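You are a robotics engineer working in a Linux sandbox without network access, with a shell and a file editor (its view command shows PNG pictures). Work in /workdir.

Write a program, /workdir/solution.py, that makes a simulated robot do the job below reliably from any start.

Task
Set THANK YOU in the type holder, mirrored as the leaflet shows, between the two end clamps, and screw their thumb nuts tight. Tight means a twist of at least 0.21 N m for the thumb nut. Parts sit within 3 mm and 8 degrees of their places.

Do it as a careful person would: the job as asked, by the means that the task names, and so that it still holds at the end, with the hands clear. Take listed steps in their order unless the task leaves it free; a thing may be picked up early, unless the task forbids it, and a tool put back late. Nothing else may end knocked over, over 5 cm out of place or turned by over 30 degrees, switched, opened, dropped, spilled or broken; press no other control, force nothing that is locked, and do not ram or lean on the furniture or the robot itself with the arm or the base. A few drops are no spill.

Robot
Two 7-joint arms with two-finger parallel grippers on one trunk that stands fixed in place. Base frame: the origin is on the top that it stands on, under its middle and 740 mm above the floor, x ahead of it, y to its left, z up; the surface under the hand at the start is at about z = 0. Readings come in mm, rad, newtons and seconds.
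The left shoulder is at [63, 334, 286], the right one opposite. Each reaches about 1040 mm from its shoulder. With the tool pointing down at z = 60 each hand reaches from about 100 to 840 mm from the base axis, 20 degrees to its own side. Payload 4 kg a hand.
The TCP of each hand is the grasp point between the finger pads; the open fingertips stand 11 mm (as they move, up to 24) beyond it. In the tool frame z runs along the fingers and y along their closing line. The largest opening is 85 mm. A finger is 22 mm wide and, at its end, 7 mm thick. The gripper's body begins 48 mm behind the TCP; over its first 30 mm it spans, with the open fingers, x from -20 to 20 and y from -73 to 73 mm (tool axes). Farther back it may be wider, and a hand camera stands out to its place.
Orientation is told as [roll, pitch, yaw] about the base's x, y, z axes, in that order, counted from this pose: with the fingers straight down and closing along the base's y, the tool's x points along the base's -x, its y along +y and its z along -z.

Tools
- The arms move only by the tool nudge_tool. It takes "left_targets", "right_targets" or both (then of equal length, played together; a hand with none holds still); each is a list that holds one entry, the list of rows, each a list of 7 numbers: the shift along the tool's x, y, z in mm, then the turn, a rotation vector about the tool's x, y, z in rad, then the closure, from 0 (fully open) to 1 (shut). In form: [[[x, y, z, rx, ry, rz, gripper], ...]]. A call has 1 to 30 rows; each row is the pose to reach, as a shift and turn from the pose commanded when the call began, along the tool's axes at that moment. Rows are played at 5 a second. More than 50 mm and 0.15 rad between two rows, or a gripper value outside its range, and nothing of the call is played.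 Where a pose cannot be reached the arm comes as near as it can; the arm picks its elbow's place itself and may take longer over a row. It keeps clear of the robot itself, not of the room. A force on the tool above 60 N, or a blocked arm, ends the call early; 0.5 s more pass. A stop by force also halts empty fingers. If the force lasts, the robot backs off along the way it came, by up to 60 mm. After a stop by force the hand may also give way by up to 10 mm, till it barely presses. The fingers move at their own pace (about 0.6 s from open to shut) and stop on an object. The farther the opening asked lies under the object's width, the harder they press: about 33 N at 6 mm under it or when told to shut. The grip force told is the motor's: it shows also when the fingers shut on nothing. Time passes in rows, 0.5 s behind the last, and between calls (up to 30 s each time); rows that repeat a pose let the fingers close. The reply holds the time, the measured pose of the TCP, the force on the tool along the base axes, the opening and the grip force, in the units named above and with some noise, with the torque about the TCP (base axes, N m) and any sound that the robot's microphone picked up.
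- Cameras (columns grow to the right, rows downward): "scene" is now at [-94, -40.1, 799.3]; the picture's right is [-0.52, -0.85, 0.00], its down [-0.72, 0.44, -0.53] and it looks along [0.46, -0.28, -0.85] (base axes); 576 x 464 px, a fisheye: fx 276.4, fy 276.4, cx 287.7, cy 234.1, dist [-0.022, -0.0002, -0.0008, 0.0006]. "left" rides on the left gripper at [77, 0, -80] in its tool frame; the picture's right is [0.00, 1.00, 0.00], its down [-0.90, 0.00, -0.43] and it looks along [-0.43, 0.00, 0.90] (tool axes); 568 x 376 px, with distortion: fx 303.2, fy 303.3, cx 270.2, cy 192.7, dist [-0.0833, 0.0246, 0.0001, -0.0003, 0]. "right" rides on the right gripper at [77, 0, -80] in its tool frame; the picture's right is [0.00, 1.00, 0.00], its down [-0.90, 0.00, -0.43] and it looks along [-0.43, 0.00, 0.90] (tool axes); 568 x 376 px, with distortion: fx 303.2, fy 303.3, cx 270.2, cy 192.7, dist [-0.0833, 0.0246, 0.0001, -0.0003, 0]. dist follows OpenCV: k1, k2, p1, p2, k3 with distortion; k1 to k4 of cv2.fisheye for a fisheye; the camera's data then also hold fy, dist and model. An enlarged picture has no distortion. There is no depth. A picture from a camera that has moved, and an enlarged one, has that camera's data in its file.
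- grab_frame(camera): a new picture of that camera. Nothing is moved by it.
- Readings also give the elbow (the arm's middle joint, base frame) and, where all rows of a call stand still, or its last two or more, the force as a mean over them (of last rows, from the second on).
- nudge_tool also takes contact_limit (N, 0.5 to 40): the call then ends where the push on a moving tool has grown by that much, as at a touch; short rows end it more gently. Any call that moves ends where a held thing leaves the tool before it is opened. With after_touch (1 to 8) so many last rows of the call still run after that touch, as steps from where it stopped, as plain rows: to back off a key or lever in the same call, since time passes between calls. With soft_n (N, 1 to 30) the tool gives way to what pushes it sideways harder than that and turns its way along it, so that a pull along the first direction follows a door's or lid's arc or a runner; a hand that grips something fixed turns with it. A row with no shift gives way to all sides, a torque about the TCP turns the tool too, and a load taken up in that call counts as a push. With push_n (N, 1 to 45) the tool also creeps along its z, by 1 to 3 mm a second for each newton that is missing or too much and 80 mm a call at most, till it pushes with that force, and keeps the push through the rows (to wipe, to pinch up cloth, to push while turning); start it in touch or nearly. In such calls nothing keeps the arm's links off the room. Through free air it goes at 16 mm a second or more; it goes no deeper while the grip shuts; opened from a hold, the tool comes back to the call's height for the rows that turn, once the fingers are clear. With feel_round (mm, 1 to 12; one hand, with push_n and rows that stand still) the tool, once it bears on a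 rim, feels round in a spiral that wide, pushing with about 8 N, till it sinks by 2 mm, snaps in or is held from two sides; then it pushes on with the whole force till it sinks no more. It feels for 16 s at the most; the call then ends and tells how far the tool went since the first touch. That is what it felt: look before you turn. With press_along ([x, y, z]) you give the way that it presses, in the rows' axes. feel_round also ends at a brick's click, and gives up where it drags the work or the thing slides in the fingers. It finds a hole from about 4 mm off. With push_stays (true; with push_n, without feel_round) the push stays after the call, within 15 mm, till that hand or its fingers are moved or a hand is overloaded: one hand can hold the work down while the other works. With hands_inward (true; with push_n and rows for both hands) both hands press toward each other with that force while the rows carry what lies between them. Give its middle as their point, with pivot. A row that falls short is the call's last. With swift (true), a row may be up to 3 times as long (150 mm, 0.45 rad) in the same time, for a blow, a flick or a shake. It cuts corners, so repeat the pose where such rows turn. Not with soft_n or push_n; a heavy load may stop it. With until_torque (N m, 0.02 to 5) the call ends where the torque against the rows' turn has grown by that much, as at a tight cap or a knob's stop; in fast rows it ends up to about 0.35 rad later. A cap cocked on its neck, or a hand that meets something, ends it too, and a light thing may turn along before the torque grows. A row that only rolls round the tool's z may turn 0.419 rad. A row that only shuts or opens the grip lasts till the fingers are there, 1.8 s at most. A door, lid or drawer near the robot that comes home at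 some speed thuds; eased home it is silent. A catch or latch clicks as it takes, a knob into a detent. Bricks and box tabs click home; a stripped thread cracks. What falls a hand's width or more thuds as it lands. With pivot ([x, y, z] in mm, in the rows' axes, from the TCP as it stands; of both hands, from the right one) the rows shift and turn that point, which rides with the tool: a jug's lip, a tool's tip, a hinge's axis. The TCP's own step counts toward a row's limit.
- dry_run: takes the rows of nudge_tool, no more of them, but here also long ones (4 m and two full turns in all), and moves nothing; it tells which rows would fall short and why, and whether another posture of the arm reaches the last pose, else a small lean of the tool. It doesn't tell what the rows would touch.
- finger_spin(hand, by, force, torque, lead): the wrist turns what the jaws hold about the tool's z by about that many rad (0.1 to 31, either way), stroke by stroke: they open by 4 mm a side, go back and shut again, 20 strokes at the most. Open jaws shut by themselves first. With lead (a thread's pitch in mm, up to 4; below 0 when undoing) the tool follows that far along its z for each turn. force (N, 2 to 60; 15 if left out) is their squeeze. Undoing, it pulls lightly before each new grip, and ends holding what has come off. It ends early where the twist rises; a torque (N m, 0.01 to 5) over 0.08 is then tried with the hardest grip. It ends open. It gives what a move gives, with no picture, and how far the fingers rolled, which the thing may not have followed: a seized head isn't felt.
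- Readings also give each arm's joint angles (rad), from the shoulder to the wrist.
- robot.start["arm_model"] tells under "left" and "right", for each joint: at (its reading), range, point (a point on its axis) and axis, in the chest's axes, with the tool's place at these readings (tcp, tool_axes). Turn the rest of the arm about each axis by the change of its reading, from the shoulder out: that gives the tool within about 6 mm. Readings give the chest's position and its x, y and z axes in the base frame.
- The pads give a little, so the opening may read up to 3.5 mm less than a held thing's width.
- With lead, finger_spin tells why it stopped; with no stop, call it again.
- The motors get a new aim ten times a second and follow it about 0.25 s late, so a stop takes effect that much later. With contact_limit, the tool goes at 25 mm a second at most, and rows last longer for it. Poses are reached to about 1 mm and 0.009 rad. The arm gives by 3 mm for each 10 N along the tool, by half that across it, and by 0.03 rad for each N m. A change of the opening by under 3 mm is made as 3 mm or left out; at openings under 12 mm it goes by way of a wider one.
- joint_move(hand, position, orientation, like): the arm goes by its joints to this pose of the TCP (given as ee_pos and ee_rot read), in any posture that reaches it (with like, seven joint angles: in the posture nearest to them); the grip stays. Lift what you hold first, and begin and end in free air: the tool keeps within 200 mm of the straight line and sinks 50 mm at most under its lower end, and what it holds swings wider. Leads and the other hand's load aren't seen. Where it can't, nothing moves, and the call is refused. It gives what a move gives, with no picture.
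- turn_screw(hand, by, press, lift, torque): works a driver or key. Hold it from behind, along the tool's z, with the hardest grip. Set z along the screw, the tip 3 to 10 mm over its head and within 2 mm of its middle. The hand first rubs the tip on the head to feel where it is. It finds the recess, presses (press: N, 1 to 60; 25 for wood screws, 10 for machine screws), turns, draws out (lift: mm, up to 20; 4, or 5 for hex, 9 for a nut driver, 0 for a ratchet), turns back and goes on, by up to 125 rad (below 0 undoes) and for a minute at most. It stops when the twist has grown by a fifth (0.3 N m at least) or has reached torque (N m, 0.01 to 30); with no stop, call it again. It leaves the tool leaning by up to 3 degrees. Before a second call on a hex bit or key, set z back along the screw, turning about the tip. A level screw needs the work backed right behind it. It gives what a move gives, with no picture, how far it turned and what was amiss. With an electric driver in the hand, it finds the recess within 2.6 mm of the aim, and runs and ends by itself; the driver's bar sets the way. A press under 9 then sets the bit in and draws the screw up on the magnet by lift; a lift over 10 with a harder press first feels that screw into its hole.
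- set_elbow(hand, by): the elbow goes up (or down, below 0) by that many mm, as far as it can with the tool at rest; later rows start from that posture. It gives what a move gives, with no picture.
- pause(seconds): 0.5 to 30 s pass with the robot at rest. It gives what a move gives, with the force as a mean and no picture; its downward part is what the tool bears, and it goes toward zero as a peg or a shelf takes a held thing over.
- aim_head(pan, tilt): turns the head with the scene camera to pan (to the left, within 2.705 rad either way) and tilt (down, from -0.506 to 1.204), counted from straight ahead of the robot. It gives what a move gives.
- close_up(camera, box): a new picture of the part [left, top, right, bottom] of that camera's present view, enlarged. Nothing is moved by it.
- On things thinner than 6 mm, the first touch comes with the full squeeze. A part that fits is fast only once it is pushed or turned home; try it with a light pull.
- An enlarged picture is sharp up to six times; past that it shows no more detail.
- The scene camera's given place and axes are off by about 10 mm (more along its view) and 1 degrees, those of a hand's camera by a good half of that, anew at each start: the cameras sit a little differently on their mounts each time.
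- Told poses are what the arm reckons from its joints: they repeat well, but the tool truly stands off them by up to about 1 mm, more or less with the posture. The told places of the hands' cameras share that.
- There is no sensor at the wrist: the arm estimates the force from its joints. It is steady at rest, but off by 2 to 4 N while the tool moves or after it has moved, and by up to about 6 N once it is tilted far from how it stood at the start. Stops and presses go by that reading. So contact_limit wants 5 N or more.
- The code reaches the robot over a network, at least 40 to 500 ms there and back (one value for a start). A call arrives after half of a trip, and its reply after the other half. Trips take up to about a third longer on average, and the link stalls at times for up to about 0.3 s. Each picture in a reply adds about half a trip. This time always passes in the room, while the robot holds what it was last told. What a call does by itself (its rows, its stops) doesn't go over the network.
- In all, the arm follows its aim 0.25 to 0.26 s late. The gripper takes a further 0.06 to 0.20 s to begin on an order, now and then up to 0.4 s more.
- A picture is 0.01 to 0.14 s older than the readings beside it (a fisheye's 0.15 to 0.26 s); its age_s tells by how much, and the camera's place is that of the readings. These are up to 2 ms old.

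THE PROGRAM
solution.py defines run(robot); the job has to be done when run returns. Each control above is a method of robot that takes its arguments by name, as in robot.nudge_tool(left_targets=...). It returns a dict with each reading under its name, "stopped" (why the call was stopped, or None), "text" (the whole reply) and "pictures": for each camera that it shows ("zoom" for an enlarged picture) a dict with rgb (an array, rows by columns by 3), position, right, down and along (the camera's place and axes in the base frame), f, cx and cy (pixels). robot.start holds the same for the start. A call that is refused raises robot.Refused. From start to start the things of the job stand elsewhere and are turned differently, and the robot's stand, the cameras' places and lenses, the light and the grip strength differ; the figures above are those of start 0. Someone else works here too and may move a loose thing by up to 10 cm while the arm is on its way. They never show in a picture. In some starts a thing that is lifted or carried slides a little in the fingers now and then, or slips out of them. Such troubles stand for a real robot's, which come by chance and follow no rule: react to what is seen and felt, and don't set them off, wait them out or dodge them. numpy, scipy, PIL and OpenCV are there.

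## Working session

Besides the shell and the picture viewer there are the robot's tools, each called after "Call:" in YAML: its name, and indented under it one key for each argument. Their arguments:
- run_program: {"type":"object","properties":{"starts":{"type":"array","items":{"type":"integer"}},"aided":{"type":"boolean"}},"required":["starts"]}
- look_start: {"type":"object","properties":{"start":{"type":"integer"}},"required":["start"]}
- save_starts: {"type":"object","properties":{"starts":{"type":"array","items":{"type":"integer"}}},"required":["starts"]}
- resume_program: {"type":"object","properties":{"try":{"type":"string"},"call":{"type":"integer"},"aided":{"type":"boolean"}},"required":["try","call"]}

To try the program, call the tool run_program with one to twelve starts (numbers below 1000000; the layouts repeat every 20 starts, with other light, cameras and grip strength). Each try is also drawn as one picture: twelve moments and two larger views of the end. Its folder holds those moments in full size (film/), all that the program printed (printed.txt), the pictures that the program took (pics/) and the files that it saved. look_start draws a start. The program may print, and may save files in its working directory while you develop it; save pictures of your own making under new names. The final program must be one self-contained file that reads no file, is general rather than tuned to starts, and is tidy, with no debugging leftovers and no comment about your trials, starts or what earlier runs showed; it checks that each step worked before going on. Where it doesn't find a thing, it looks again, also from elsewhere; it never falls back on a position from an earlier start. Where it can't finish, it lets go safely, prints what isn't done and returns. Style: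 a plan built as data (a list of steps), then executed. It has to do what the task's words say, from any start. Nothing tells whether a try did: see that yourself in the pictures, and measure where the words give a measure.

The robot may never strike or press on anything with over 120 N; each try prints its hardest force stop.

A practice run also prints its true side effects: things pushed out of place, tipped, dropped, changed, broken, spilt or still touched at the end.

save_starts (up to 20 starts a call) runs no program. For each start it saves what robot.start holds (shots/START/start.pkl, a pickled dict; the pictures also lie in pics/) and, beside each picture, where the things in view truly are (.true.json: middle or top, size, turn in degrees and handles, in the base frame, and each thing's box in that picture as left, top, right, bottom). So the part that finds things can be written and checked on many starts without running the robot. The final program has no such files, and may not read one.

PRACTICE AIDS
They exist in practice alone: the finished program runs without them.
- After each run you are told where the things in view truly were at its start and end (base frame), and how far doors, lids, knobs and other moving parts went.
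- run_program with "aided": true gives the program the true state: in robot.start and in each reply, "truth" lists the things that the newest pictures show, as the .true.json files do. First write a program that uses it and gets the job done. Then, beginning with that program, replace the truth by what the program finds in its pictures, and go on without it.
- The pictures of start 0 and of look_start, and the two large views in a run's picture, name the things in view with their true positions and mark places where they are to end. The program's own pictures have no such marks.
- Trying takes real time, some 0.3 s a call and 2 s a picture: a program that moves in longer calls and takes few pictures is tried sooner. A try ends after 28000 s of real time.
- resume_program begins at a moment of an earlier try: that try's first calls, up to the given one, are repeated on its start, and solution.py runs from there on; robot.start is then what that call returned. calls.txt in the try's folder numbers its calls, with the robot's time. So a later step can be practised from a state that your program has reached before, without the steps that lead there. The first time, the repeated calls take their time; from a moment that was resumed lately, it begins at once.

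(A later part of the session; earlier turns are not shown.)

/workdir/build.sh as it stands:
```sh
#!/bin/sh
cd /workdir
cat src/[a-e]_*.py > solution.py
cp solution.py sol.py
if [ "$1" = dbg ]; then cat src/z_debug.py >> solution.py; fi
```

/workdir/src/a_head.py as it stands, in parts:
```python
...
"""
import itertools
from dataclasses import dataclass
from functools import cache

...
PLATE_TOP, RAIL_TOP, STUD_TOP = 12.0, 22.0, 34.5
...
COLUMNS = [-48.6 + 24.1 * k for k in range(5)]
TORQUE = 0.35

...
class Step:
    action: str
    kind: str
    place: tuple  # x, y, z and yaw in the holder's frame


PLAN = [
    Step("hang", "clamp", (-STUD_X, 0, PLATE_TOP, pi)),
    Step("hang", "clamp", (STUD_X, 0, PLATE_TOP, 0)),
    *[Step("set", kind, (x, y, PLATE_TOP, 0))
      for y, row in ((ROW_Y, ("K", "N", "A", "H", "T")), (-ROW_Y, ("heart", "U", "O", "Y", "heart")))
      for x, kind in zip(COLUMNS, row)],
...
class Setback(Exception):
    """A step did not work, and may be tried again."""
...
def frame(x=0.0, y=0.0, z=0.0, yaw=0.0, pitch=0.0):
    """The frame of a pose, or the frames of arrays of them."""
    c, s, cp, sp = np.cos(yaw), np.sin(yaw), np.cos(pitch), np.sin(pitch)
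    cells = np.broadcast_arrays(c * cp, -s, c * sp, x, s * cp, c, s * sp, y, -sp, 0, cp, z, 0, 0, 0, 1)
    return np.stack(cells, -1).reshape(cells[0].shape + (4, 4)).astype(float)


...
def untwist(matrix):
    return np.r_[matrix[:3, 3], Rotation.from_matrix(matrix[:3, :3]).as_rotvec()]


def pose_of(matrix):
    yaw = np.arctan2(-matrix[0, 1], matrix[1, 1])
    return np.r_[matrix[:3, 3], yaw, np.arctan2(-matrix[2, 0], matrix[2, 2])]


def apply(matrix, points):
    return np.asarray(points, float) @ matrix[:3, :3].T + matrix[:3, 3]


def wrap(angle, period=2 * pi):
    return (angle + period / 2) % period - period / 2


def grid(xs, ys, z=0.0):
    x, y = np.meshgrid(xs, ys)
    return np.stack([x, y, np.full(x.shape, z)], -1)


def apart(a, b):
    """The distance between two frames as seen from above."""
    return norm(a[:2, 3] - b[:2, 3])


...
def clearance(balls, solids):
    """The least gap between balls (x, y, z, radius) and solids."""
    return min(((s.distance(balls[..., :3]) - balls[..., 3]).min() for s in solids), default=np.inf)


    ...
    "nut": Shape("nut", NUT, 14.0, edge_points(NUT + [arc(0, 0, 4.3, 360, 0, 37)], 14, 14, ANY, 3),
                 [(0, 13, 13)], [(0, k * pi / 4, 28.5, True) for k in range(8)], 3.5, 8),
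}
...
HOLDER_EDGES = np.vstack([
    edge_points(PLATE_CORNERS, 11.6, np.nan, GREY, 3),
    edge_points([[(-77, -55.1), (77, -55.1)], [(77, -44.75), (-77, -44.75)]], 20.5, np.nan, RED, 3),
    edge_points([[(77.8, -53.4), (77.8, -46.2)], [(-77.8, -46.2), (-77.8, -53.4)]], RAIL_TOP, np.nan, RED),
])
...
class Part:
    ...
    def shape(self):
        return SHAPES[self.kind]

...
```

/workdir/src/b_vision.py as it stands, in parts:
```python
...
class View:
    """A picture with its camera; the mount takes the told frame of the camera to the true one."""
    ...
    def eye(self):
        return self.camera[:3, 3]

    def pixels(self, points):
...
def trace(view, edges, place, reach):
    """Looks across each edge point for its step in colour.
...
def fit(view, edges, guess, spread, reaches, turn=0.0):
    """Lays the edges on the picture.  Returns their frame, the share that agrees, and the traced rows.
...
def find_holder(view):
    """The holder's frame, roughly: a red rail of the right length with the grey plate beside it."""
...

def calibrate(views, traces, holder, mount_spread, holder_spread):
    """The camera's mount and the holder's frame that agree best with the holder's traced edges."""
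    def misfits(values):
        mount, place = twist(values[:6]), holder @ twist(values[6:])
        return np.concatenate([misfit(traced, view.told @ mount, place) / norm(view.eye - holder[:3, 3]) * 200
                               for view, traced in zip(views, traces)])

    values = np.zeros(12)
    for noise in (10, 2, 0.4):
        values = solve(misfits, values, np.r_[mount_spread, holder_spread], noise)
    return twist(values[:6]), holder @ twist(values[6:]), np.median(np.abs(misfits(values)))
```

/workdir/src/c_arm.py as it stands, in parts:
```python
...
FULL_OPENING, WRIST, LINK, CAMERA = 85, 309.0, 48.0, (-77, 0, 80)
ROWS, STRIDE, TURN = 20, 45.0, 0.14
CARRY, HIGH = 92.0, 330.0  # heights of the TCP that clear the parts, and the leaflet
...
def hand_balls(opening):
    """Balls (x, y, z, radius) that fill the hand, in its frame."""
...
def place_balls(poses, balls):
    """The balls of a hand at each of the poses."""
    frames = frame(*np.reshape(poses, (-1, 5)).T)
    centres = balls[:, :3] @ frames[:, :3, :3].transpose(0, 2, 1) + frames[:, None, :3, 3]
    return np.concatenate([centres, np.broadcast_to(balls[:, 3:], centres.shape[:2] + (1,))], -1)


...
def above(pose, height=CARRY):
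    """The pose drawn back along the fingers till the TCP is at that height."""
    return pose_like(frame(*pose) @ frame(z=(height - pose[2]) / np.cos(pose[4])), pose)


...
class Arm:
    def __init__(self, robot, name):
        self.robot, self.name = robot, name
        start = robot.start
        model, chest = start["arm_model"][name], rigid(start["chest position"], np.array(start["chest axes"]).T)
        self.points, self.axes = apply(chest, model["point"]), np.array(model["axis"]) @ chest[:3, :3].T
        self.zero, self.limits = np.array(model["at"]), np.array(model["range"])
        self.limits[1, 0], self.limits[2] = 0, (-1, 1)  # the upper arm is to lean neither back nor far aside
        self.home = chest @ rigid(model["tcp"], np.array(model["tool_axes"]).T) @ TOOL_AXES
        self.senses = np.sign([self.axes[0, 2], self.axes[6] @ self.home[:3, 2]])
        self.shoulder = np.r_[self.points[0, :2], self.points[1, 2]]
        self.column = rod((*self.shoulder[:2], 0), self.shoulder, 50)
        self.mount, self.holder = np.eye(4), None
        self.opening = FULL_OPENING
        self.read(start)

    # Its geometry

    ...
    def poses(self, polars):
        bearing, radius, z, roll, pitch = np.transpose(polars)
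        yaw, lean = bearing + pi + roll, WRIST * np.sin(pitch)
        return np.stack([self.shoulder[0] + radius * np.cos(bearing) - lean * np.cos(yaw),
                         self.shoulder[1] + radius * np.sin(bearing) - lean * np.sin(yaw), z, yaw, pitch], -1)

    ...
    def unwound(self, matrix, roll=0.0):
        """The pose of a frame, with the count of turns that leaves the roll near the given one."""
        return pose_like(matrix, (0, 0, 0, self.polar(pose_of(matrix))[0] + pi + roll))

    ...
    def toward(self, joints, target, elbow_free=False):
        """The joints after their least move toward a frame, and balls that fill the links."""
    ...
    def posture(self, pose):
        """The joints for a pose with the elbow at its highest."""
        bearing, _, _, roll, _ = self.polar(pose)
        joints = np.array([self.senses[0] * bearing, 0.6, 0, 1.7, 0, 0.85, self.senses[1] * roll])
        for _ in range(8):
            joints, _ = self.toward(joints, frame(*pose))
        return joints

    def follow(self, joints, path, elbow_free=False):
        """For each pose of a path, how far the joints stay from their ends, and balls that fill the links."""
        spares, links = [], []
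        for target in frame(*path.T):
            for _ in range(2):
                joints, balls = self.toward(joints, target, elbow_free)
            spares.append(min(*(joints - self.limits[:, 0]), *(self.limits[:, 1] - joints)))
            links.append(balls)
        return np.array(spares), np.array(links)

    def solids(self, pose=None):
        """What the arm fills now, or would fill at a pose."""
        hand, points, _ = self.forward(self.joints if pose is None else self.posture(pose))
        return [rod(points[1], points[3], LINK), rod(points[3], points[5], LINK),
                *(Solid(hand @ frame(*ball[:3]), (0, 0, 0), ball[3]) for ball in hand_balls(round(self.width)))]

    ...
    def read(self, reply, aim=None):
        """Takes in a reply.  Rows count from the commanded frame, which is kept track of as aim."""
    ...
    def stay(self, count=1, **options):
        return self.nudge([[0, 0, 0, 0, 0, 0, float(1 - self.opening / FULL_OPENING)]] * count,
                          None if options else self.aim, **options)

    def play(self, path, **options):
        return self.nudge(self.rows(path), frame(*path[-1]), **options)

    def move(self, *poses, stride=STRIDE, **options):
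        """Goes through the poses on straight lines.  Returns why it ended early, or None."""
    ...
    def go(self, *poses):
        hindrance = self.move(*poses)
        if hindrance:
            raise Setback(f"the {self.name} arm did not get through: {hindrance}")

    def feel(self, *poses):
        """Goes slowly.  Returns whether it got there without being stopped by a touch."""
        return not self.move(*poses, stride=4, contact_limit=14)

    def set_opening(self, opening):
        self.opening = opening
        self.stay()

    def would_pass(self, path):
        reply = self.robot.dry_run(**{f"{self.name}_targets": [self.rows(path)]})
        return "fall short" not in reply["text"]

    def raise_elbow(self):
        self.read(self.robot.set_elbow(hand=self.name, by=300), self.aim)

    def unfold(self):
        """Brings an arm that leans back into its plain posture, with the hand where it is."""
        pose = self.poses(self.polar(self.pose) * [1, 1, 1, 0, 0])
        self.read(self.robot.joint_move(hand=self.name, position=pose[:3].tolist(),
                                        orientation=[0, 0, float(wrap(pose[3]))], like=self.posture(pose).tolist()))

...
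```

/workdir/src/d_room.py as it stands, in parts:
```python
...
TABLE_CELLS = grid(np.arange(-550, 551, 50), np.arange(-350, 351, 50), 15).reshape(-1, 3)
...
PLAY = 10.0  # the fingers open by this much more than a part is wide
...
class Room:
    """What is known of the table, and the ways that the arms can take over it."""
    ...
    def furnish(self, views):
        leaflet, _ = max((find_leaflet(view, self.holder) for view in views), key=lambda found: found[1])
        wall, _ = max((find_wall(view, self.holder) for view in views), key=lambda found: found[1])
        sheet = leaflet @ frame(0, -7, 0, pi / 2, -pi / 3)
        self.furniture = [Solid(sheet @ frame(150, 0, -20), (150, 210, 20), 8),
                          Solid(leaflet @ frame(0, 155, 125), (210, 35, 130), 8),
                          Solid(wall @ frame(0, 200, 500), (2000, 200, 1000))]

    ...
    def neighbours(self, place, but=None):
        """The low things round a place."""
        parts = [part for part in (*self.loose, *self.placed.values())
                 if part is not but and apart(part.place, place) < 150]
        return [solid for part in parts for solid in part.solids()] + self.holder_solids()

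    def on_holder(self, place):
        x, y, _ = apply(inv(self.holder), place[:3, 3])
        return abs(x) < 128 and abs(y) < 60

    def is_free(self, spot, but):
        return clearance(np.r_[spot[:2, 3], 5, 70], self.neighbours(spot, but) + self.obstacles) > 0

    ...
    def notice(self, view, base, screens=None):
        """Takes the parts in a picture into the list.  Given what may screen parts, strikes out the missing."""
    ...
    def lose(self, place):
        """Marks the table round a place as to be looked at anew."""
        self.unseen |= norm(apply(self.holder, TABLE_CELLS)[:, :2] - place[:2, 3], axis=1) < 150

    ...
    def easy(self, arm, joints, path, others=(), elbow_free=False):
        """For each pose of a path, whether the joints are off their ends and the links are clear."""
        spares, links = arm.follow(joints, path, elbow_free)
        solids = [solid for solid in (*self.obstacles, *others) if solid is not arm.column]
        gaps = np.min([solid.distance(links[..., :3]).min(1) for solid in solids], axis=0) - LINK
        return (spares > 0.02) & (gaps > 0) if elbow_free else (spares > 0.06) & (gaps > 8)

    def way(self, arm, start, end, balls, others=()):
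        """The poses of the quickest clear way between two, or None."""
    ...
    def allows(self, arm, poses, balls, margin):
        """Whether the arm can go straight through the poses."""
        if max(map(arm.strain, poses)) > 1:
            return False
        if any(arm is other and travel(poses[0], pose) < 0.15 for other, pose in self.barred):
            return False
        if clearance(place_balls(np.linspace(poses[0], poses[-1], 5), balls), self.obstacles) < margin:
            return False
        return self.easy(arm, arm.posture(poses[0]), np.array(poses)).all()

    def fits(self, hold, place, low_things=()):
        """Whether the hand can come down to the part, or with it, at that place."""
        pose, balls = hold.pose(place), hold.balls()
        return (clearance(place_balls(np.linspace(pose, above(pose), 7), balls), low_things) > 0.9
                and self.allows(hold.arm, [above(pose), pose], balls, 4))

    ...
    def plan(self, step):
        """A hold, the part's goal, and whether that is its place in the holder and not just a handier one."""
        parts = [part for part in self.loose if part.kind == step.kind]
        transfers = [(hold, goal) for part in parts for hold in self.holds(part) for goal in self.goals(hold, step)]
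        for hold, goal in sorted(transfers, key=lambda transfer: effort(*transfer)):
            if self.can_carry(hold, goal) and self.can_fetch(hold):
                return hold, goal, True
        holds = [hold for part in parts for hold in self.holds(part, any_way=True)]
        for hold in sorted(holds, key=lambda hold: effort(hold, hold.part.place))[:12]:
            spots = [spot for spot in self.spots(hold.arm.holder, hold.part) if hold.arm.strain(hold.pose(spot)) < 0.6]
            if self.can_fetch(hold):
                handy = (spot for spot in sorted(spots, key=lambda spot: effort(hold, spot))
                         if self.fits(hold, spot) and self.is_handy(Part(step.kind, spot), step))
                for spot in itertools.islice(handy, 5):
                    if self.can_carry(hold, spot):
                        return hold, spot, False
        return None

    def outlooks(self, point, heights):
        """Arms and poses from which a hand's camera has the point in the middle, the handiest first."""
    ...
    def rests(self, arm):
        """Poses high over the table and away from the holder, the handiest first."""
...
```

```bash
cd /workdir; python3 - <<'E'
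p='/workdir/src/c_arm.py'; s=open(p).read()
a=s.index("    def follow(self"); b=s.index("    def solids(self")
s=s[:a]+'''    def spare(self, joints):
        return np.minimum(joints - self.limits[:, 0], self.limits[:, 1] - joints)

    def follow(self, joints, path, elbow_free=False):
        """For each pose of a path, the joints, and balls that fill the links."""
        postures, links = [], []
        for target in frame(*path.T):
            for _ in range(2):
                joints, balls = self.toward(joints, target, elbow_free)
            postures.append(joints)
            links.append(balls)
        return np.array(postures), np.array(links)

'''+s[b:]
s=s.replace("        self.limits[1, 0], self.limits[2] = 0, (-1, 1)  # the upper arm is to lean neither back nor far aside\n","        self.limits[1, 0] = 0  # the upper arm is not to lean back\n")
s=s.replace('''        self.read(start)
''','''        self.read(start)
        self.camera = inv(self.hand) @ View(start["pictures"][name], self.mount).told
''')
a=s.index("    def unfold(self")
s=s[:a]+'''    def unfold(self, pose):
        """Goes by its joints into the plain posture for an upright pose."""
        self.read(self.robot.joint_move(hand=self.name, position=pose[:3].tolist(),
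                                        orientation=[0, 0, float(wrap(pose[3]))], like=self.posture(pose).tolist()))

    def spin(self):
        """Turns what is between the fingers down its thread.  Returns whether it came tight."""
        reply = self.robot.finger_spin(hand=self.name, by=31, lead=THREAD_LEAD, torque=TORQUE)
        self.read(reply)
        self.opening = min(self.width, FULL_OPENING)
        return "torque asked" in (reply["stopped"] or "")

    def look(self):
        view = View(self.robot.grab_frame(camera=self.name)["pictures"][self.name], self.mount)
        self.hand = view.told @ inv(self.camera)
        return view


'''
open(p,'w').write(s)

p='/workdir/src/a_head.py'; s=open(p).read()
s=s.replace("TORQUE = 0.35","THREAD_LEAD, TORQUE = 1.25, 0.35")
s=s.replace("for k in range(8)], 3.5, 8),","for k in range(8)], 3.5, 40),")
open(p,'w').write(s)

p='/workdir/src/d_room.py'; s=open(p).read()
s=s.replace('''        spares, links = arm.follow(joints, path, elbow_free)
''','''        postures, links = arm.follow(joints, path, elbow_free)
        least_spare, least_gap = (0.02, 0) if elbow_free else (0.06, 8)
        off_ends = (arm.spare(postures) > np.minimum(least_spare, arm.spare(joints) - 0.03)).all(1)
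''')
s=s.replace("        return (spares > 0.02) & (gaps > 0) if elbow_free else (spares > 0.06) & (gaps > 8)","        return off_ends & (gaps > least_gap) & (np.abs(postures[:, 2] - joints[2]) < 0.8)")
s=s.replace("        return self.easy(arm, arm.posture(poses[0]), np.array(poses)).all()","        joints = arm.posture(poses[0])\n        return arm.spare(joints).min() > 0.09 and self.easy(arm, joints, np.array(poses)).all()")
open(p,'w').write(s)
E
cat > src/e_job.py <<'E'
# ---------------------------------------------------------------------------------- the work

# The hand's x, z and yaw in the holder's frame for the views by which its camera is calibrated.
CALIBRATION_VIEWS = [(-50, 220, 0), (-100, 110, 0), (100, 110, 0), (100, 110, pi), (-100, 110, pi), (50, 220, pi)]
HOLDER_FIT = ([15, 15, 8, 0.02, 0.02, 0.03], (15, 5, 2))
STANDING_FIT = ([3, 3, 0.7, 0.003, 0.003, 0.1], (3, 1.5, 1.2))
PLACED_FIT = ([2, 2, 2, 0.01, 0.01, 0.08], (3, 1.5, 1.2))
HELD_FIT = ([2, 1, 1.5, 0.01, 0.05, 0.02], (3, 1.5, 1.2))
LOW = 62.0  # the height of the TCP at which the fingertips are just above a block on the table
ATTEMPTS = 8


class Job:
    def __init__(self, robot):
        self.robot = robot
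        self.arms = [Arm(robot, name) for name in ("left", "right")]
        self.room = Room(self.arms)
        self.scene_mount = np.eye(4)
        self.hold = None

    # Getting about

    def other(self, arm):
        return self.arms[arm is self.arms[0]]

    def follow(self, arm, path):
        """Plays a path.  The elbow drifts aside as the hand turns, and is raised again when need be."""
        raised = False
        while len(path):
            easy = self.room.easy(arm, arm.joints, path[:ROWS], self.other(arm).solids(), elbow_free=True)
            stretch = path[:len(easy) if easy.all() else np.argmin(easy)]
            passable = len(stretch) and arm.would_pass(stretch)
            if passable:
                hindrance = arm.play(stretch)
                if hindrance:
                    raise Setback(f"the {arm.name} arm was stopped on its way: {hindrance}")
                path = path[len(stretch):]
            elif raised:
                self.room.barred.append((arm, path[-1]))
                raise Setback(f"the {arm.name} arm cannot go the way that was planned")
            raised = not (passable and easy.all()) or abs(arm.joints[2]) > 0.45
            if raised:
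                arm.raise_elbow()

    def travel(self, arm, pose, balls=hand_balls(FULL_OPENING)):
        path = self.room.way(arm, arm.pose, pose, balls)
        if path is None:
            self.room.barred.append((arm, pose))
            raise Setback(f"the {arm.name} arm has no clear way")
        sweep = [arm.follow(arm.posture(arm.pose), path)[1], place_balls([*path, above(pose, 30)], balls)]
        self.make_room(self.other(arm), np.vstack([part.reshape(-1, 4) for part in sweep]))
        self.follow(arm, path)

    def make_room(self, arm, sweep):
        """Takes an arm out of the way of the other."""
        gap = clearance(sweep, arm.solids())
        if gap < 60:
            gaps = [(min(clearance(sweep, arm.solids(pose)), 120), pose) for pose in self.room.rests(arm)]
            self.rest(arm, [pose for wider, pose in sorted(gaps, key=lambda pair: -pair[0]) if wider > gap + 10])
        if clearance(sweep, arm.solids()) < 5:
            raise Setback(f"the {arm.name} arm is in the way")

    def rest(self, arm, poses):
        for pose in itertools.islice(poses, 5):
            path = self.room.way(arm, arm.pose, pose, hand_balls(round(arm.width)), self.other(arm).solids())
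            if path is not None:
                return self.follow(arm, path)

    def views_of(self, point, heights):
        """Views of a point by the hands' cameras, each from another side."""
        tried = []
        while True:
            choices = ((arm, pose) for arm, pose in self.room.outlooks(point, heights)
                       if all(abs(wrap(pose[3] - yaw)) > 1 for yaw in tried))
            arm, pose = next(choices, (None, None))
            if arm is None:
                return
            tried.append(pose[3])
            with suppress(Setback):
                self.travel(arm, pose)
                yield arm, arm.look()

    # Finding things

    def scene(self):
        return View(self.robot.grab_frame(camera="scene")["pictures"]["scene"], self.scene_mount)

    def scene_tiles(self, scene):
        """Enlarged pictures that cover the table."""
        tiles, size = [], scene.rgb.shape[1::-1]
        for x, y in itertools.product((-380, 0, 380), (-160, 160)):
            corners = scene.pixels(apply(self.room.holder, grid([x - 230, x + 230], [y - 200, y + 200]))).reshape(-1, 2)
            low, high = np.clip([corners.min(0), corners.max(0)], 0, size)
            if (high - low).min() > 20:
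                with suppress(self.robot.Refused):
                    reply = self.robot.close_up(camera="scene", box=[*map(int, low), *map(int, high)])
                    tiles.append(reply["pictures"]["zoom"])
        return tiles

    def spot_holder(self):
        """A view of the scene that shows the holder, and the holder's frame in it."""
        scene = View(self.robot.start["pictures"]["scene"], self.scene_mount)
        for pan in (0, -0.6, 0.6, None):
            holder = find_holder(scene)
            if holder is not None:
                return scene, holder
            if pan is not None:
                self.robot.aim_head(pan=pan, tilt=1.0)
                scene = self.scene()
        raise Setback("the type holder is not to be seen")

    def overlook_holder(self):
        """The holder's frame as a hand's camera sees it from high up."""
        for _, view in self.views_of(self.room.holder[:3, 3], [HIGH]):
            guess = find_holder(view)
            if guess is None or travel(pose_of(inv(guess) @ self.room.holder), np.zeros(5)) > 0.4:
                guess = self.room.holder
            _, share, traced = fit(view, HOLDER_EDGES, guess, *HOLDER_FIT)
            if share > 0.5:
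                return calibrate([view], [traced], guess, HAND_MOUNT, FREE_ON_TABLE)[1]
        raise Setback("the hands' cameras do not find the type holder")

    def calibrate_hand(self, arm):
        """Finds the mount of the hand's camera and the holder's frame.  Returns the pictures taken."""
        room, views, traces = self.room, [], []
        for x, z, yaw in CALIBRATION_VIEWS:
            polar = arm.polar(arm.unwound(room.holder @ frame(x, 0, z, yaw)))
            choices = [arm.poses(polar + (0, out, up, turn, 0)) for out, up, turn in sorted(
                itertools.product((0, 40, -40, 80, -80, -120, -160), (0, 50), (0, 0.5, -0.5)),
                key=lambda change: norm(np.multiply(change, (1, 1, 100))))]
            pose = next((pose for pose in choices if room.allows(arm, [pose], hand_balls(FULL_OPENING), 20)), None)
            if pose is not None:
                with suppress(Setback):
                    self.travel(arm, pose)
                    view = arm.look()
                    _, share, traced = fit(view, HOLDER_EDGES, room.holder, *HOLDER_FIT)
                    if share > 0.25:
                        views.append(view)
                        traces.append(traced)
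        if len(views) >= 3:
            mount, holder, _ = calibrate(views, traces, room.holder, HAND_MOUNT, FREE_ON_TABLE)
            views = [View(view.picture, mount) for view in views]
            traces = [trace(view, HOLDER_EDGES, holder, 2) for view in views]
            mount, holder, error = calibrate(views, traces, holder, HAND_MOUNT, FREE_ON_TABLE)
            if error < 0.5:
                arm.mount, arm.holder = mount, holder
                return [view.picture for view in views]
        print(f"The {arm.name} hand's camera could not be calibrated, so that hand is left out.")
        return []

    def survey(self):
        room = self.room
        for arm in self.arms:
            if arm.pose[2] < HIGH:
                arm.move(above(arm.pose, HIGH))
        scene, room.holder = self.spot_holder()
        traced = fit(scene, HOLDER_EDGES, room.holder, HOLDER_FIT[0], (15, 8, 6))[2]
        tiles = self.scene_tiles(scene)
        room.furnish([scene])

        def align(holder):
            room.holder = holder
            self.scene_mount = calibrate([scene], [traced], holder, SCENE_MOUNT, np.full(6, 1e-4))[0]
            room.furnish([View(scene.picture, self.scene_mount)])

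        for arm in self.arms:
            if arm.joints[1] < 0:
                arm.unfold(next(room.rests(arm), arm.pose))
        align(self.overlook_holder())
        pictures = {}
        for arm in sorted(self.arms, key=lambda arm: apart(arm.hand, room.holder)):
            pictures[arm] = self.calibrate_hand(arm)
            if pictures[arm]:
                align(arm.holder)
        room.arms = [arm for arm in self.arms if pictures[arm]]
        for tile in tiles:
            room.notice(View(tile, self.scene_mount), room.holder)
        for arm in room.arms:
            for picture in pictures[arm][::5]:
                room.notice(View(picture, arm.mount), arm.holder)

    def take_in(self, view, base):
        screens = [solid for arm in self.arms for solid in arm.solids()]
        if self.hold:
            screens += Part(self.hold.part.kind, self.hold.arm.hand @ inv(self.hold.grip)).solids()
        self.room.notice(view, base, screens)

    def search(self, kind):
        """Looks for a part from the head, then with the hands wherever the table has not been seen."""
        room = self.room
        for thorough in (False, True):
            room.unseen |= thorough
            if not thorough:
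                for tile in self.scene_tiles(self.scene()):
                    self.take_in(View(tile, self.scene_mount), room.holder)
            while not room.parts(kind) and room.unseen.any():
                cells = apply(room.holder, TABLE_CELLS)
                crowds = (norm(cells[:, None] - cells[room.unseen], axis=-1) < 160).sum(1)
                index = np.argmax(crowds * room.unseen)
                room.unseen[index] = False
                for arm, view in itertools.islice(self.views_of(cells[index], [220, HIGH]), 1):
                    self.take_in(view, arm.holder)
            if room.parts(kind):
                return
        raise Setback(f"no {kind} is to be found")

    # Handling parts

    def inspect(self, hold):
        """Looks at the part under the hand.  Returns whether it is still about there, and can be taken so."""
        room, arm, old = self.room, hold.arm, hold.part
        view = arm.look()
        room.loose.remove(old)
        self.take_in(view, arm.holder)
        part = min(room.parts(old.kind), key=lambda part: apart(part.place, old.place), default=None)
        if part is None or apart(part.place, old.place) > 20:
            room.lose(old.place)
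            return False
        place, share, _ = fit(view, part.shape.edges, part.place, *STANDING_FIT)
        x, y, _, yaw, _ = pose_of(place if share > 0.5 else part.place)
        old_yaw = pose_of(old.place)[3]
        turn = wrap(yaw - old_yaw, 2 * pi / part.shape.symmetry)
        part.place, hold.part = frame(x, y, part.place[2, 3], old_yaw + turn), part
        return abs(turn) < 0.3 and room.fits(hold, part.place, room.neighbours(part.place, part))

    def pick_up(self, hold):
        arm, pose = hold.arm, hold.pose(hold.part.place)
        if not arm.feel(above(pose, pose[2] + 25), pose):
            raise Setback(f"the fingers met something on the way down to the {hold.part.kind}")
        arm.set_opening(0)
        if abs(arm.width - hold.width) > 2.5:
            arm.set_opening(hold.width + PLAY)
            raise Setback(f"the fingers did not shut on the {hold.part.kind}")
        self.room.loose.remove(hold.part)
        self.hold = hold
        arm.go(above(pose))

    def check_hold(self):
        """Measures how the part sits in the fingers.  Returns the view."""
        hold, arm = self.hold, self.hold.arm
        if abs(arm.width - hold.width) > 2.5:
            raise Setback(f"the {hold.part.kind} has slipped")
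        view = arm.look()
        place, share, _ = fit(view, hold.part.shape.edges, arm.hand @ inv(hold.grip), *HELD_FIT, pose_of(hold.grip)[3])
        if share < 0.5:
            raise Setback(f"the {hold.part.kind} does not sit in the fingers as it should")
        hold.grip = inv(place) @ arm.hand
        return view

    def lower(self, goal, *offsets):
        """Takes the part slowly through offsets (x, z) from its goal.  Returns how high above that it ends."""
        hold, arm = self.hold, self.hold.arm
        arm.feel(*(hold.pose(arm.holder @ frame(x, 0, z) @ inv(arm.holder) @ goal) for x, z in offsets))
        return (arm.hand @ inv(hold.grip))[2, 3] - goal[2, 3]

    def let_go(self):
        hold, self.hold = self.hold, None
        hold.arm.set_opening(hold.width + PLAY)

    def lift(self, arm):
        if arm.pose[2] < CARRY - 3:
            arm.go(above(arm.pose))

    def lay_down(self, spot):
        """Lays the part on the table, if the spot is free."""
        hold = self.hold
        self.take_in(hold.arm.look(), hold.arm.holder)
        if not self.room.is_free(spot, None):
            raise Setback("the spot on the table is taken")
        self.lower(spot, (0, 25), (0, -1))
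        self.let_go()
        self.room.loose.append(Part(hold.part.kind, spot))
        self.lift(hold.arm)

    # The three actions; each begins with the part held over its goal

    def hang(self, step, goal, depth=2.5):
        """Puts the part's hole over the stud and lowers it till it is less than depth above its goal."""
        arm = self.hold.arm
        for _ in range(3):
            self.check_hold()
            height = self.lower(goal, (0, STUD_TOP - step.place[2] + 5), (0, depth - 3.5))
            if height > depth:
                arm.stay(2, push_n=10, feel_round=3)
                height = self.lower(goal)
            if height < depth:
                return self.let_go()
            self.lift(arm)
        raise Setback(f"the {step.kind} does not go over the stud")

    def set(self, step, goal):
        """Lowers the block a little to the right of its place, and slides it against its neighbour."""
        arm, lead = self.hold.arm, min(3, COLUMNS[-1] - step.place[0])
        over_rails = RAIL_TOP - PLATE_TOP + 3
        for _ in range(3):
            self.check_hold()
            height = self.lower(goal, (3, 35), (3, over_rails))
            if height < over_rails + 2:
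                height = self.lower(goal, (lead, over_rails), (lead, -0.5))
            if height < 3:
                if lead:
                    self.lower(goal, (0, -0.5))
                return self.let_go()
            self.lift(arm)
        raise Setback(f"the {step.kind} block does not go down between the rails")

    def screw(self, step, goal):
        arm = self.hold.arm
        self.hang(step, goal, depth=10)
        for _ in range(6):
            if arm.spin():
                return
        raise Setback("the nut does not come tight")

    def verify(self, arm, step, goal):
        self.lift(arm)
        part = Part(step.kind, goal)
        part.place, share, _ = fit(arm.look(), part.shape.edges, goal, *PLACED_FIT)
        error = untwist(inv(goal) @ part.place)
        if share < 0.5 or norm(error[:3]) > 3 or norm(error[3:]) > 0.12:
            raise Setback(f"the {step.kind} does not sit in its place")
        self.room.placed[step] = part

    # The plan

    def attempt(self, step):
        """Puts a part in place, or does what must come first: finds it, or lays it where it is handier."""
        room = self.room
        if not room.parts(step.kind):
            self.search(step.kind)
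        plan = room.plan(step)
        if plan is None:
            raise Setback(f"there is no way to take the {step.kind}")
        hold, goal, final = plan
        arm = hold.arm
        arm.opening = hold.width + PLAY
        self.travel(arm, above(hold.pose(hold.part.place)), hold.balls())
        if self.inspect(hold):
            self.pick_up(hold)
            self.travel(arm, above(hold.pose(goal)), hold.balls())
            if final:
                getattr(self, step.action)(step, goal)
                self.verify(arm, step, goal)
            else:
                self.lay_down(goal)

    def recover(self):
        """Gets the hands empty and up."""
        hold = self.hold
        if hold and hold.arm.width < 15:
            self.room.lose(hold.arm.hand)
            self.let_go()
        for arm in self.arms:
            self.lift(arm)
        if self.hold:
            spots = sorted(self.room.spots(hold.arm.holder, None), key=lambda spot: travel(hold.arm.pose, hold.pose(spot)))
            for spot in itertools.islice((spot for spot in spots if self.room.fits(hold, spot)), 1):
                self.travel(hold.arm, above(hold.pose(spot)), hold.balls())
                self.lay_down(spot)

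    def carry_out(self, step):
        for _ in range(ATTEMPTS):
            try:
                self.recover()
                if not self.hold:
                    self.attempt(step)
            except Setback as setback:
                print(f"Setback: {setback}.")
            if step in self.room.placed:
                print(f"Done: {step}.")
                return True
        return False

    def finish(self):
        for _ in range(3):
            with suppress(Setback):
                self.recover()
        for arm in self.arms:
            if arm.pose[2] < HIGH - 50:
                with suppress(Setback):
                    self.rest(arm, self.room.rests(arm))


def run(robot):
    job = Job(robot)
    try:
        job.survey()
    except Setback as setback:
        print(f"Nothing is done: {setback}.")
        return
    for step in PLAN:
        if not job.carry_out(step):
            break
    job.finish()
    for step in PLAN:
        if step not in job.room.placed:
            print(f"Not done: {step}.")
E
python3 - <<'E'
p='/workdir/src/a_head.py'; s=open(p).read()
s=s.replace("import itertools\n","import itertools\nfrom contextlib import suppress\n")
s=s.replace('''    place: tuple  # x, y, z and yaw in the holder's frame
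''','''    place: tuple  # x, y, z and yaw in the holder's frame

    def __str__(self):
        return f"{self.action} the {self.kind} at x {self.place[0]:.0f}, y {self.place[1]:.0f}"
''')
open(p,'w').write(s)
p='/workdir/src/b_vision.py'; s=open(p).read()
s=s.replace('''def calibrate(views''','''# How far a camera may be off its told frame, and the holder off a first estimate.
HAND_MOUNT, SCENE_MOUNT = [8, 8, 8, 0.015, 0.015, 0.015], [10, 10, 15, 0.02, 0.02, 0.02]
FREE_ON_TABLE = [30, 30, 0.05, 0.001, 0.001, 0.05]


def calibrate(views''')
open(p,'w').write(s)
p='/workdir/src/d_room.py'; s=open(p).read()
s=s.replace('''    def on_holder(self''','''    def parts(self, kind):
        return [part for part in self.loose if part.kind == kind]

    def on_holder(self''')
s=s.replace("parts = [part for part in self.loose if part.kind == step.kind]","parts = self.parts(step.kind)")
open(p,'w').write(s)
p='/workdir/src/e_job.py'; s=open(p).read()
s=s.replace('''        arm.feel(*(hold.pose(arm.holder @ frame(x, 0, z) @ inv(arm.holder) @ goal) for x, z in offsets))
''','''        if offsets:
            arm.feel(*(hold.pose(arm.holder @ frame(x, 0, z) @ inv(arm.holder) @ goal) for x, z in offsets))
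''')
open(p,'w').write(s)
E
cat > src/z_debug.py <<'E'


# ================================================================ debug wrapper (not part of the final file)
import time as _time, pickle as _pickle, traceback as _tb
np.set_printoptions(suppress=True, linewidth=220, precision=2)
_T0 = _time.time(); _run = run; _S = {'n': 0, 't': 0, 'pics': []}
def _log(*a): print(f"[{_S['n']} t{_S['t']:.0f} r{_time.time()-_T0:.0f}]", *a, flush=True)
class _Spy:
    def __init__(s, r): s._r = r; s.start = r.start; s.Refused = r.Refused
    def __getattr__(s, name):
        f = getattr(s._r, name)
        def g(**k):
            t = _time.time(); r = f(**k); _S['n'] += 1; _S['t'] = r.get('t', _S['t']); dt = round(_time.time() - t, 1)
            h = k.get('hand') or ('left' if 'left_targets' in k else 'right')
            if name in ('grab_frame', 'close_up'):
                _S['pics'].append((_S['n'], list(r['pictures'].values())[0]))
            elif name == 'dry_run':
                if 'fall short' in r['text']: _log('dry', r['text'])
            elif f'{h}_ee_pos' in r:
                rows = k.get(f'{h}_targets', [[]])[0]
                extra = [l for l in r['text'].split('\n') if not l.startswith(('t:', 'left_', 'right_', 'chest', 'head pan', 'left joints allow', 'right joints allow'))]
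                _log(name[:5], h[0], len(rows), {a: b for a, b in k.items() if a not in ('hand', 'like', 'position', 'orientation') and 'targets' not in a} or '', r[f'{h}_ee_pos'], r[f'{h}_ee_rot'], 'F', r[f'{h}_force'], 'w', r[f'{h}_width'], 'q3', r[f'{h}_joint angles'][2], dt, extra or '')
            return r
        return g
def _wrap(owner, name, show):
    f = getattr(owner, name) if not isinstance(owner, dict) else owner[name]
    def g(*a, **k):
        t = _time.process_time(); r = f(*a, **k)
        try:
            m = show(r, *a, **k)
            if m is not None: _log(name, m, f'cpu {_time.process_time()-t:.1f}')
        except Exception: _tb.print_exc()
        return r
    if isinstance(owner, dict): owner[name] = g
    else: setattr(owner, name, g)
def _p(m): return pose_of(m)[:4]
_wrap(globals(), 'fit', lambda r, view, edges, guess, spread, *a: f"share {r[1]:.2f} n {len(r[2])} d {untwist(inv(guess) @ r[0])*[1,1,1,57.3,57.3,57.3]} at {_p(r[0])}")
_wrap(globals(), 'calibrate', lambda r, *a: f"mount {untwist(r[0])*[1,1,1,57.3,57.3,57.3]} holder {_p(r[1])*[1,1,1,57.3]} err {r[2]:.2f}")
_wrap(globals(), 'find_leaflet', lambda r, v, h: f"{_p(inv(h) @ r[0])} {r[1]:.2f}")
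_wrap(globals(), 'find_wall', lambda r, v, h: f"{_p(inv(h) @ r[0])} {r[1]:.2f}")
_seen = set()
def _notice(r, room, view, base, screens=None):
    new = [p for p in room.loose if id(p) not in _seen]; _seen.update(map(id, new)); _keep.extend(new)
    return ' '.join(f"{p.kind}{np.round(_p(p.place)[[0,1,3]]*[1,1,57.3]).astype(int).tolist()}" for p in new) + ' | ' + ' '.join(sorted(p.kind for p in room.loose)) + f' unseen {room.unseen.sum()}'
_keep = []
_wrap(Room, 'notice', _notice)
_wrap(Room, 'plan', lambda r, room, step: f"{step}: " + (f"{r[0].arm.name} {'final' if r[2] else 'RELOC'} pick {r[0].pose(r[0].part.place)} put {r[0].pose(r[1])}" if r else 'NONE'))
_wrap(Job, 'lower', lambda r, job, goal, *o: f"{o} -> {r:.1f}" + (f" part {untwist(inv(goal) @ job.hold.arm.hand @ inv(job.hold.grip))*[1,1,1,57.3,57.3,57.3]}"))
def run(robot):
    try: _run(_Spy(robot))
    except Exception: _tb.print_exc()
    finally:
        _pickle.dump(_S['pics'], open('pics.pkl', 'wb')); _log('end')
E
./build.sh dbg; python3 -c "import solution"; export OMP_NUM_THREADS=1; python3 tmp/t_plan.py 0 1 4
```

```text
START 1 travel 73 cpu 4 resets 8 reloc 0 left 0
START 4 travel 56 cpu 4 resets 2 reloc 2 left 0
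```

Call:
run_program:
  starts: [1]

```text
start 1: the program ran to its end; ended at 138 s after 79 calls; force stops 0; side effects: none; picture: runs/013_start1/film.png
truly, at the start (base frame, mm): letter t block middle [558.0, -511.0, 14.0], turned -43.0 degrees; letter h block middle [414.0, 126.0, 14.0], turned 176.0 degrees; letter a block middle [231.0, -298.0, 14.0], turned 164.0 degrees; letter n block middle [403.0, 22.0, 14.0], turned 49.0 degrees; letter k block middle [170.0, -256.0, 14.0], turned 129.0 degrees; heart block middle [511.0, 297.0, 14.0], turned 58.0 degrees; letter y block middle [371.0, -354.0, 14.0], turned 92.0 degrees; letter o block middle [146.0, -52.0, 14.0], turned -169.0 degrees; letter u block middle [222.0, -238.0, 14.0], turned 91.0 degrees; heart block middle [238.0, 42.0, 14.0], turned 96.0 degrees; end clamp middle [296.0, 266.0, 5.0], turned 114.0 degrees; end clamp middle [286.0, -493.0, 5.0], turned -74.0 degrees; thumb nut middle [441.0, 216.0, 7.0], turned -88.0 degrees; thumb nut middle [400.0, -523.0, 7.0], turned -26.0 degrees; leaflet middle [560.0, -77.0, 133.0], turned -88.0 degrees
truly, at the end (base frame, mm): letter t block middle [558.0, -511.0, 14.0], turned -43.0 degrees; letter h block middle [414.0, 126.0, 14.0], turned 176.0 degrees; letter a block middle [231.0, -298.0, 14.0], turned 164.0 degrees; letter n block middle [403.0, 22.0, 14.0], turned 49.0 degrees; letter k block middle [170.0, -256.0, 14.0], turned 129.0 degrees; heart block middle [511.0, 297.0, 14.0], turned 58.0 degrees; letter y block middle [371.0, -354.0, 14.0], turned 92.0 degrees; letter o block middle [146.0, -52.0, 14.0], turned -169.0 degrees; letter u block middle [222.0, -238.0, 14.0], turned 91.0 degrees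; heart block middle [238.0, 42.0, 14.0], turned 96.0 degrees; end clamp middle [325.0, -60.0, 17.0], turned 90.0 degrees; end clamp middle [286.0, -493.0, 5.0], turned -74.0 degrees; thumb nut middle [441.0, 216.0, 7.0], turned -88.0 degrees; thumb nut middle [400.0, -523.0, 7.0], turned -26.0 degrees
.002, 0.005, 1.567] F [1.2, -1.4, -1.6] w 25.8 q3 0.312 6.8 
[70 t126 r167] lower ((0, 27.5), (0, -1.0)) -> -1.0 part [ 0.35  0.33 -0.97  0.27 -0.11  0.11] cpu 0.0
[71 t127 r169] nudge r 1  [324.7, -48.4, 38.6] [0.0, 0.005, 1.567] F [1.3, -1.4, -1.2] w 36.9 q3 0.312 2.0 
[72 t128 r170] nudge r 2  [324.5, -48.7, 92.7] [0.0, 0.003, 1.567] F [1.4, -0.4, -0.2] w 36.5 q3 0.391 1.2 
[73 t128 r171] fit share 0.80 n 120 d [ 0.76 -0.55 -1.36  0.44  0.    0.2 ] at [325.15 -48.93  10.78   1.57] cpu 0.1
Done: hang the clamp at x -100, y 0.
[73 t128 r171] plan hang the clamp at x 100, y 0: NONE cpu 0.1
Setback: there is no way to take the clamp.
[73 t128 r171] plan hang the clamp at x 100, y 0: NONE cpu 0.1
Setback: there is no way to take the clamp.
[73 t128 r171] plan hang the clamp at x 100, y 0: NONE cpu 0.1
Setback: there is no way to take the clamp.
[73 t128 r171] plan hang the clamp at x 100, y 0: NONE cpu 0.1
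Setback: there is no way to take the clamp.
[73 t128 r171] plan hang the clamp at x 100, y 0: NONE cpu 0.1
Setback: there is no way to take the clamp.
[73 t128 r171] plan hang the clamp at x 100, y 0: NONE cpu 0.1
Setback: there is no way to take the clamp.
[73 t128 r171] plan hang the clamp at x 100, y 0: NONE cpu 0.1
Setback: there is no way to take the clamp.
[73 t128 r171] plan hang the clamp at x 100, y 0: NONE cpu 0.1
Setback: there is no way to take the clamp.
[75 t133 r175] nudge l 12  [-190.5, 72.2, 331.3] [0.002, 0.007, 0.797] F [-0.2, -1.5, -2.8] w 85.1 q3 -0.742 2.5 
[76 t134 r177] set_e l 0 {'by': 300} [-190.2, 72.5, 330.5] [0.002, 0.005, 0.794] F [-0.1, -1.6, -3.0] w 85.1 q3 -0.742 1.8 ['left hand out of reach, approached as far as the arm can: row 1']
[78 t137 r180] nudge r 12  [398.3, -450.0, 330.7] [-0.002, 0.004, 2.803] F [1.9, 0.5, 0.8] w 36.5 q3 0.461 2.5 
[79 t138 r181] set_e r 0 {'by': 300} [398.5, -450.0, 330.3] [0.0, 0.002, 2.802] F [2.1, 0.3, -0.4] w 36.5 q3 0.461 0.9 ['right hand out of reach, approached as far as the arm can: row 1']
Not done: hang the clamp at x 100, y 0.
Not done: set the K at x -49, y 28.
Not done: set the N at x -24, y 28.
Not done: set the A at x -0, y 28.
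Not done: set the H at x 24, y 28.
Not done: set the T at x 48, y 28.
Not done: set the heart at x -49, y -28.
Not done: set the U at x -24, y -28.
Not done: set the O at x -0, y -28.
Not done: set the Y at x 24, y -28.
Not done: set the heart at x 48, y -28.
Not done: screw the nut at x -100, y 0.
Not done: screw the nut at x 100, y 0.
[79 t138 r181] end
```

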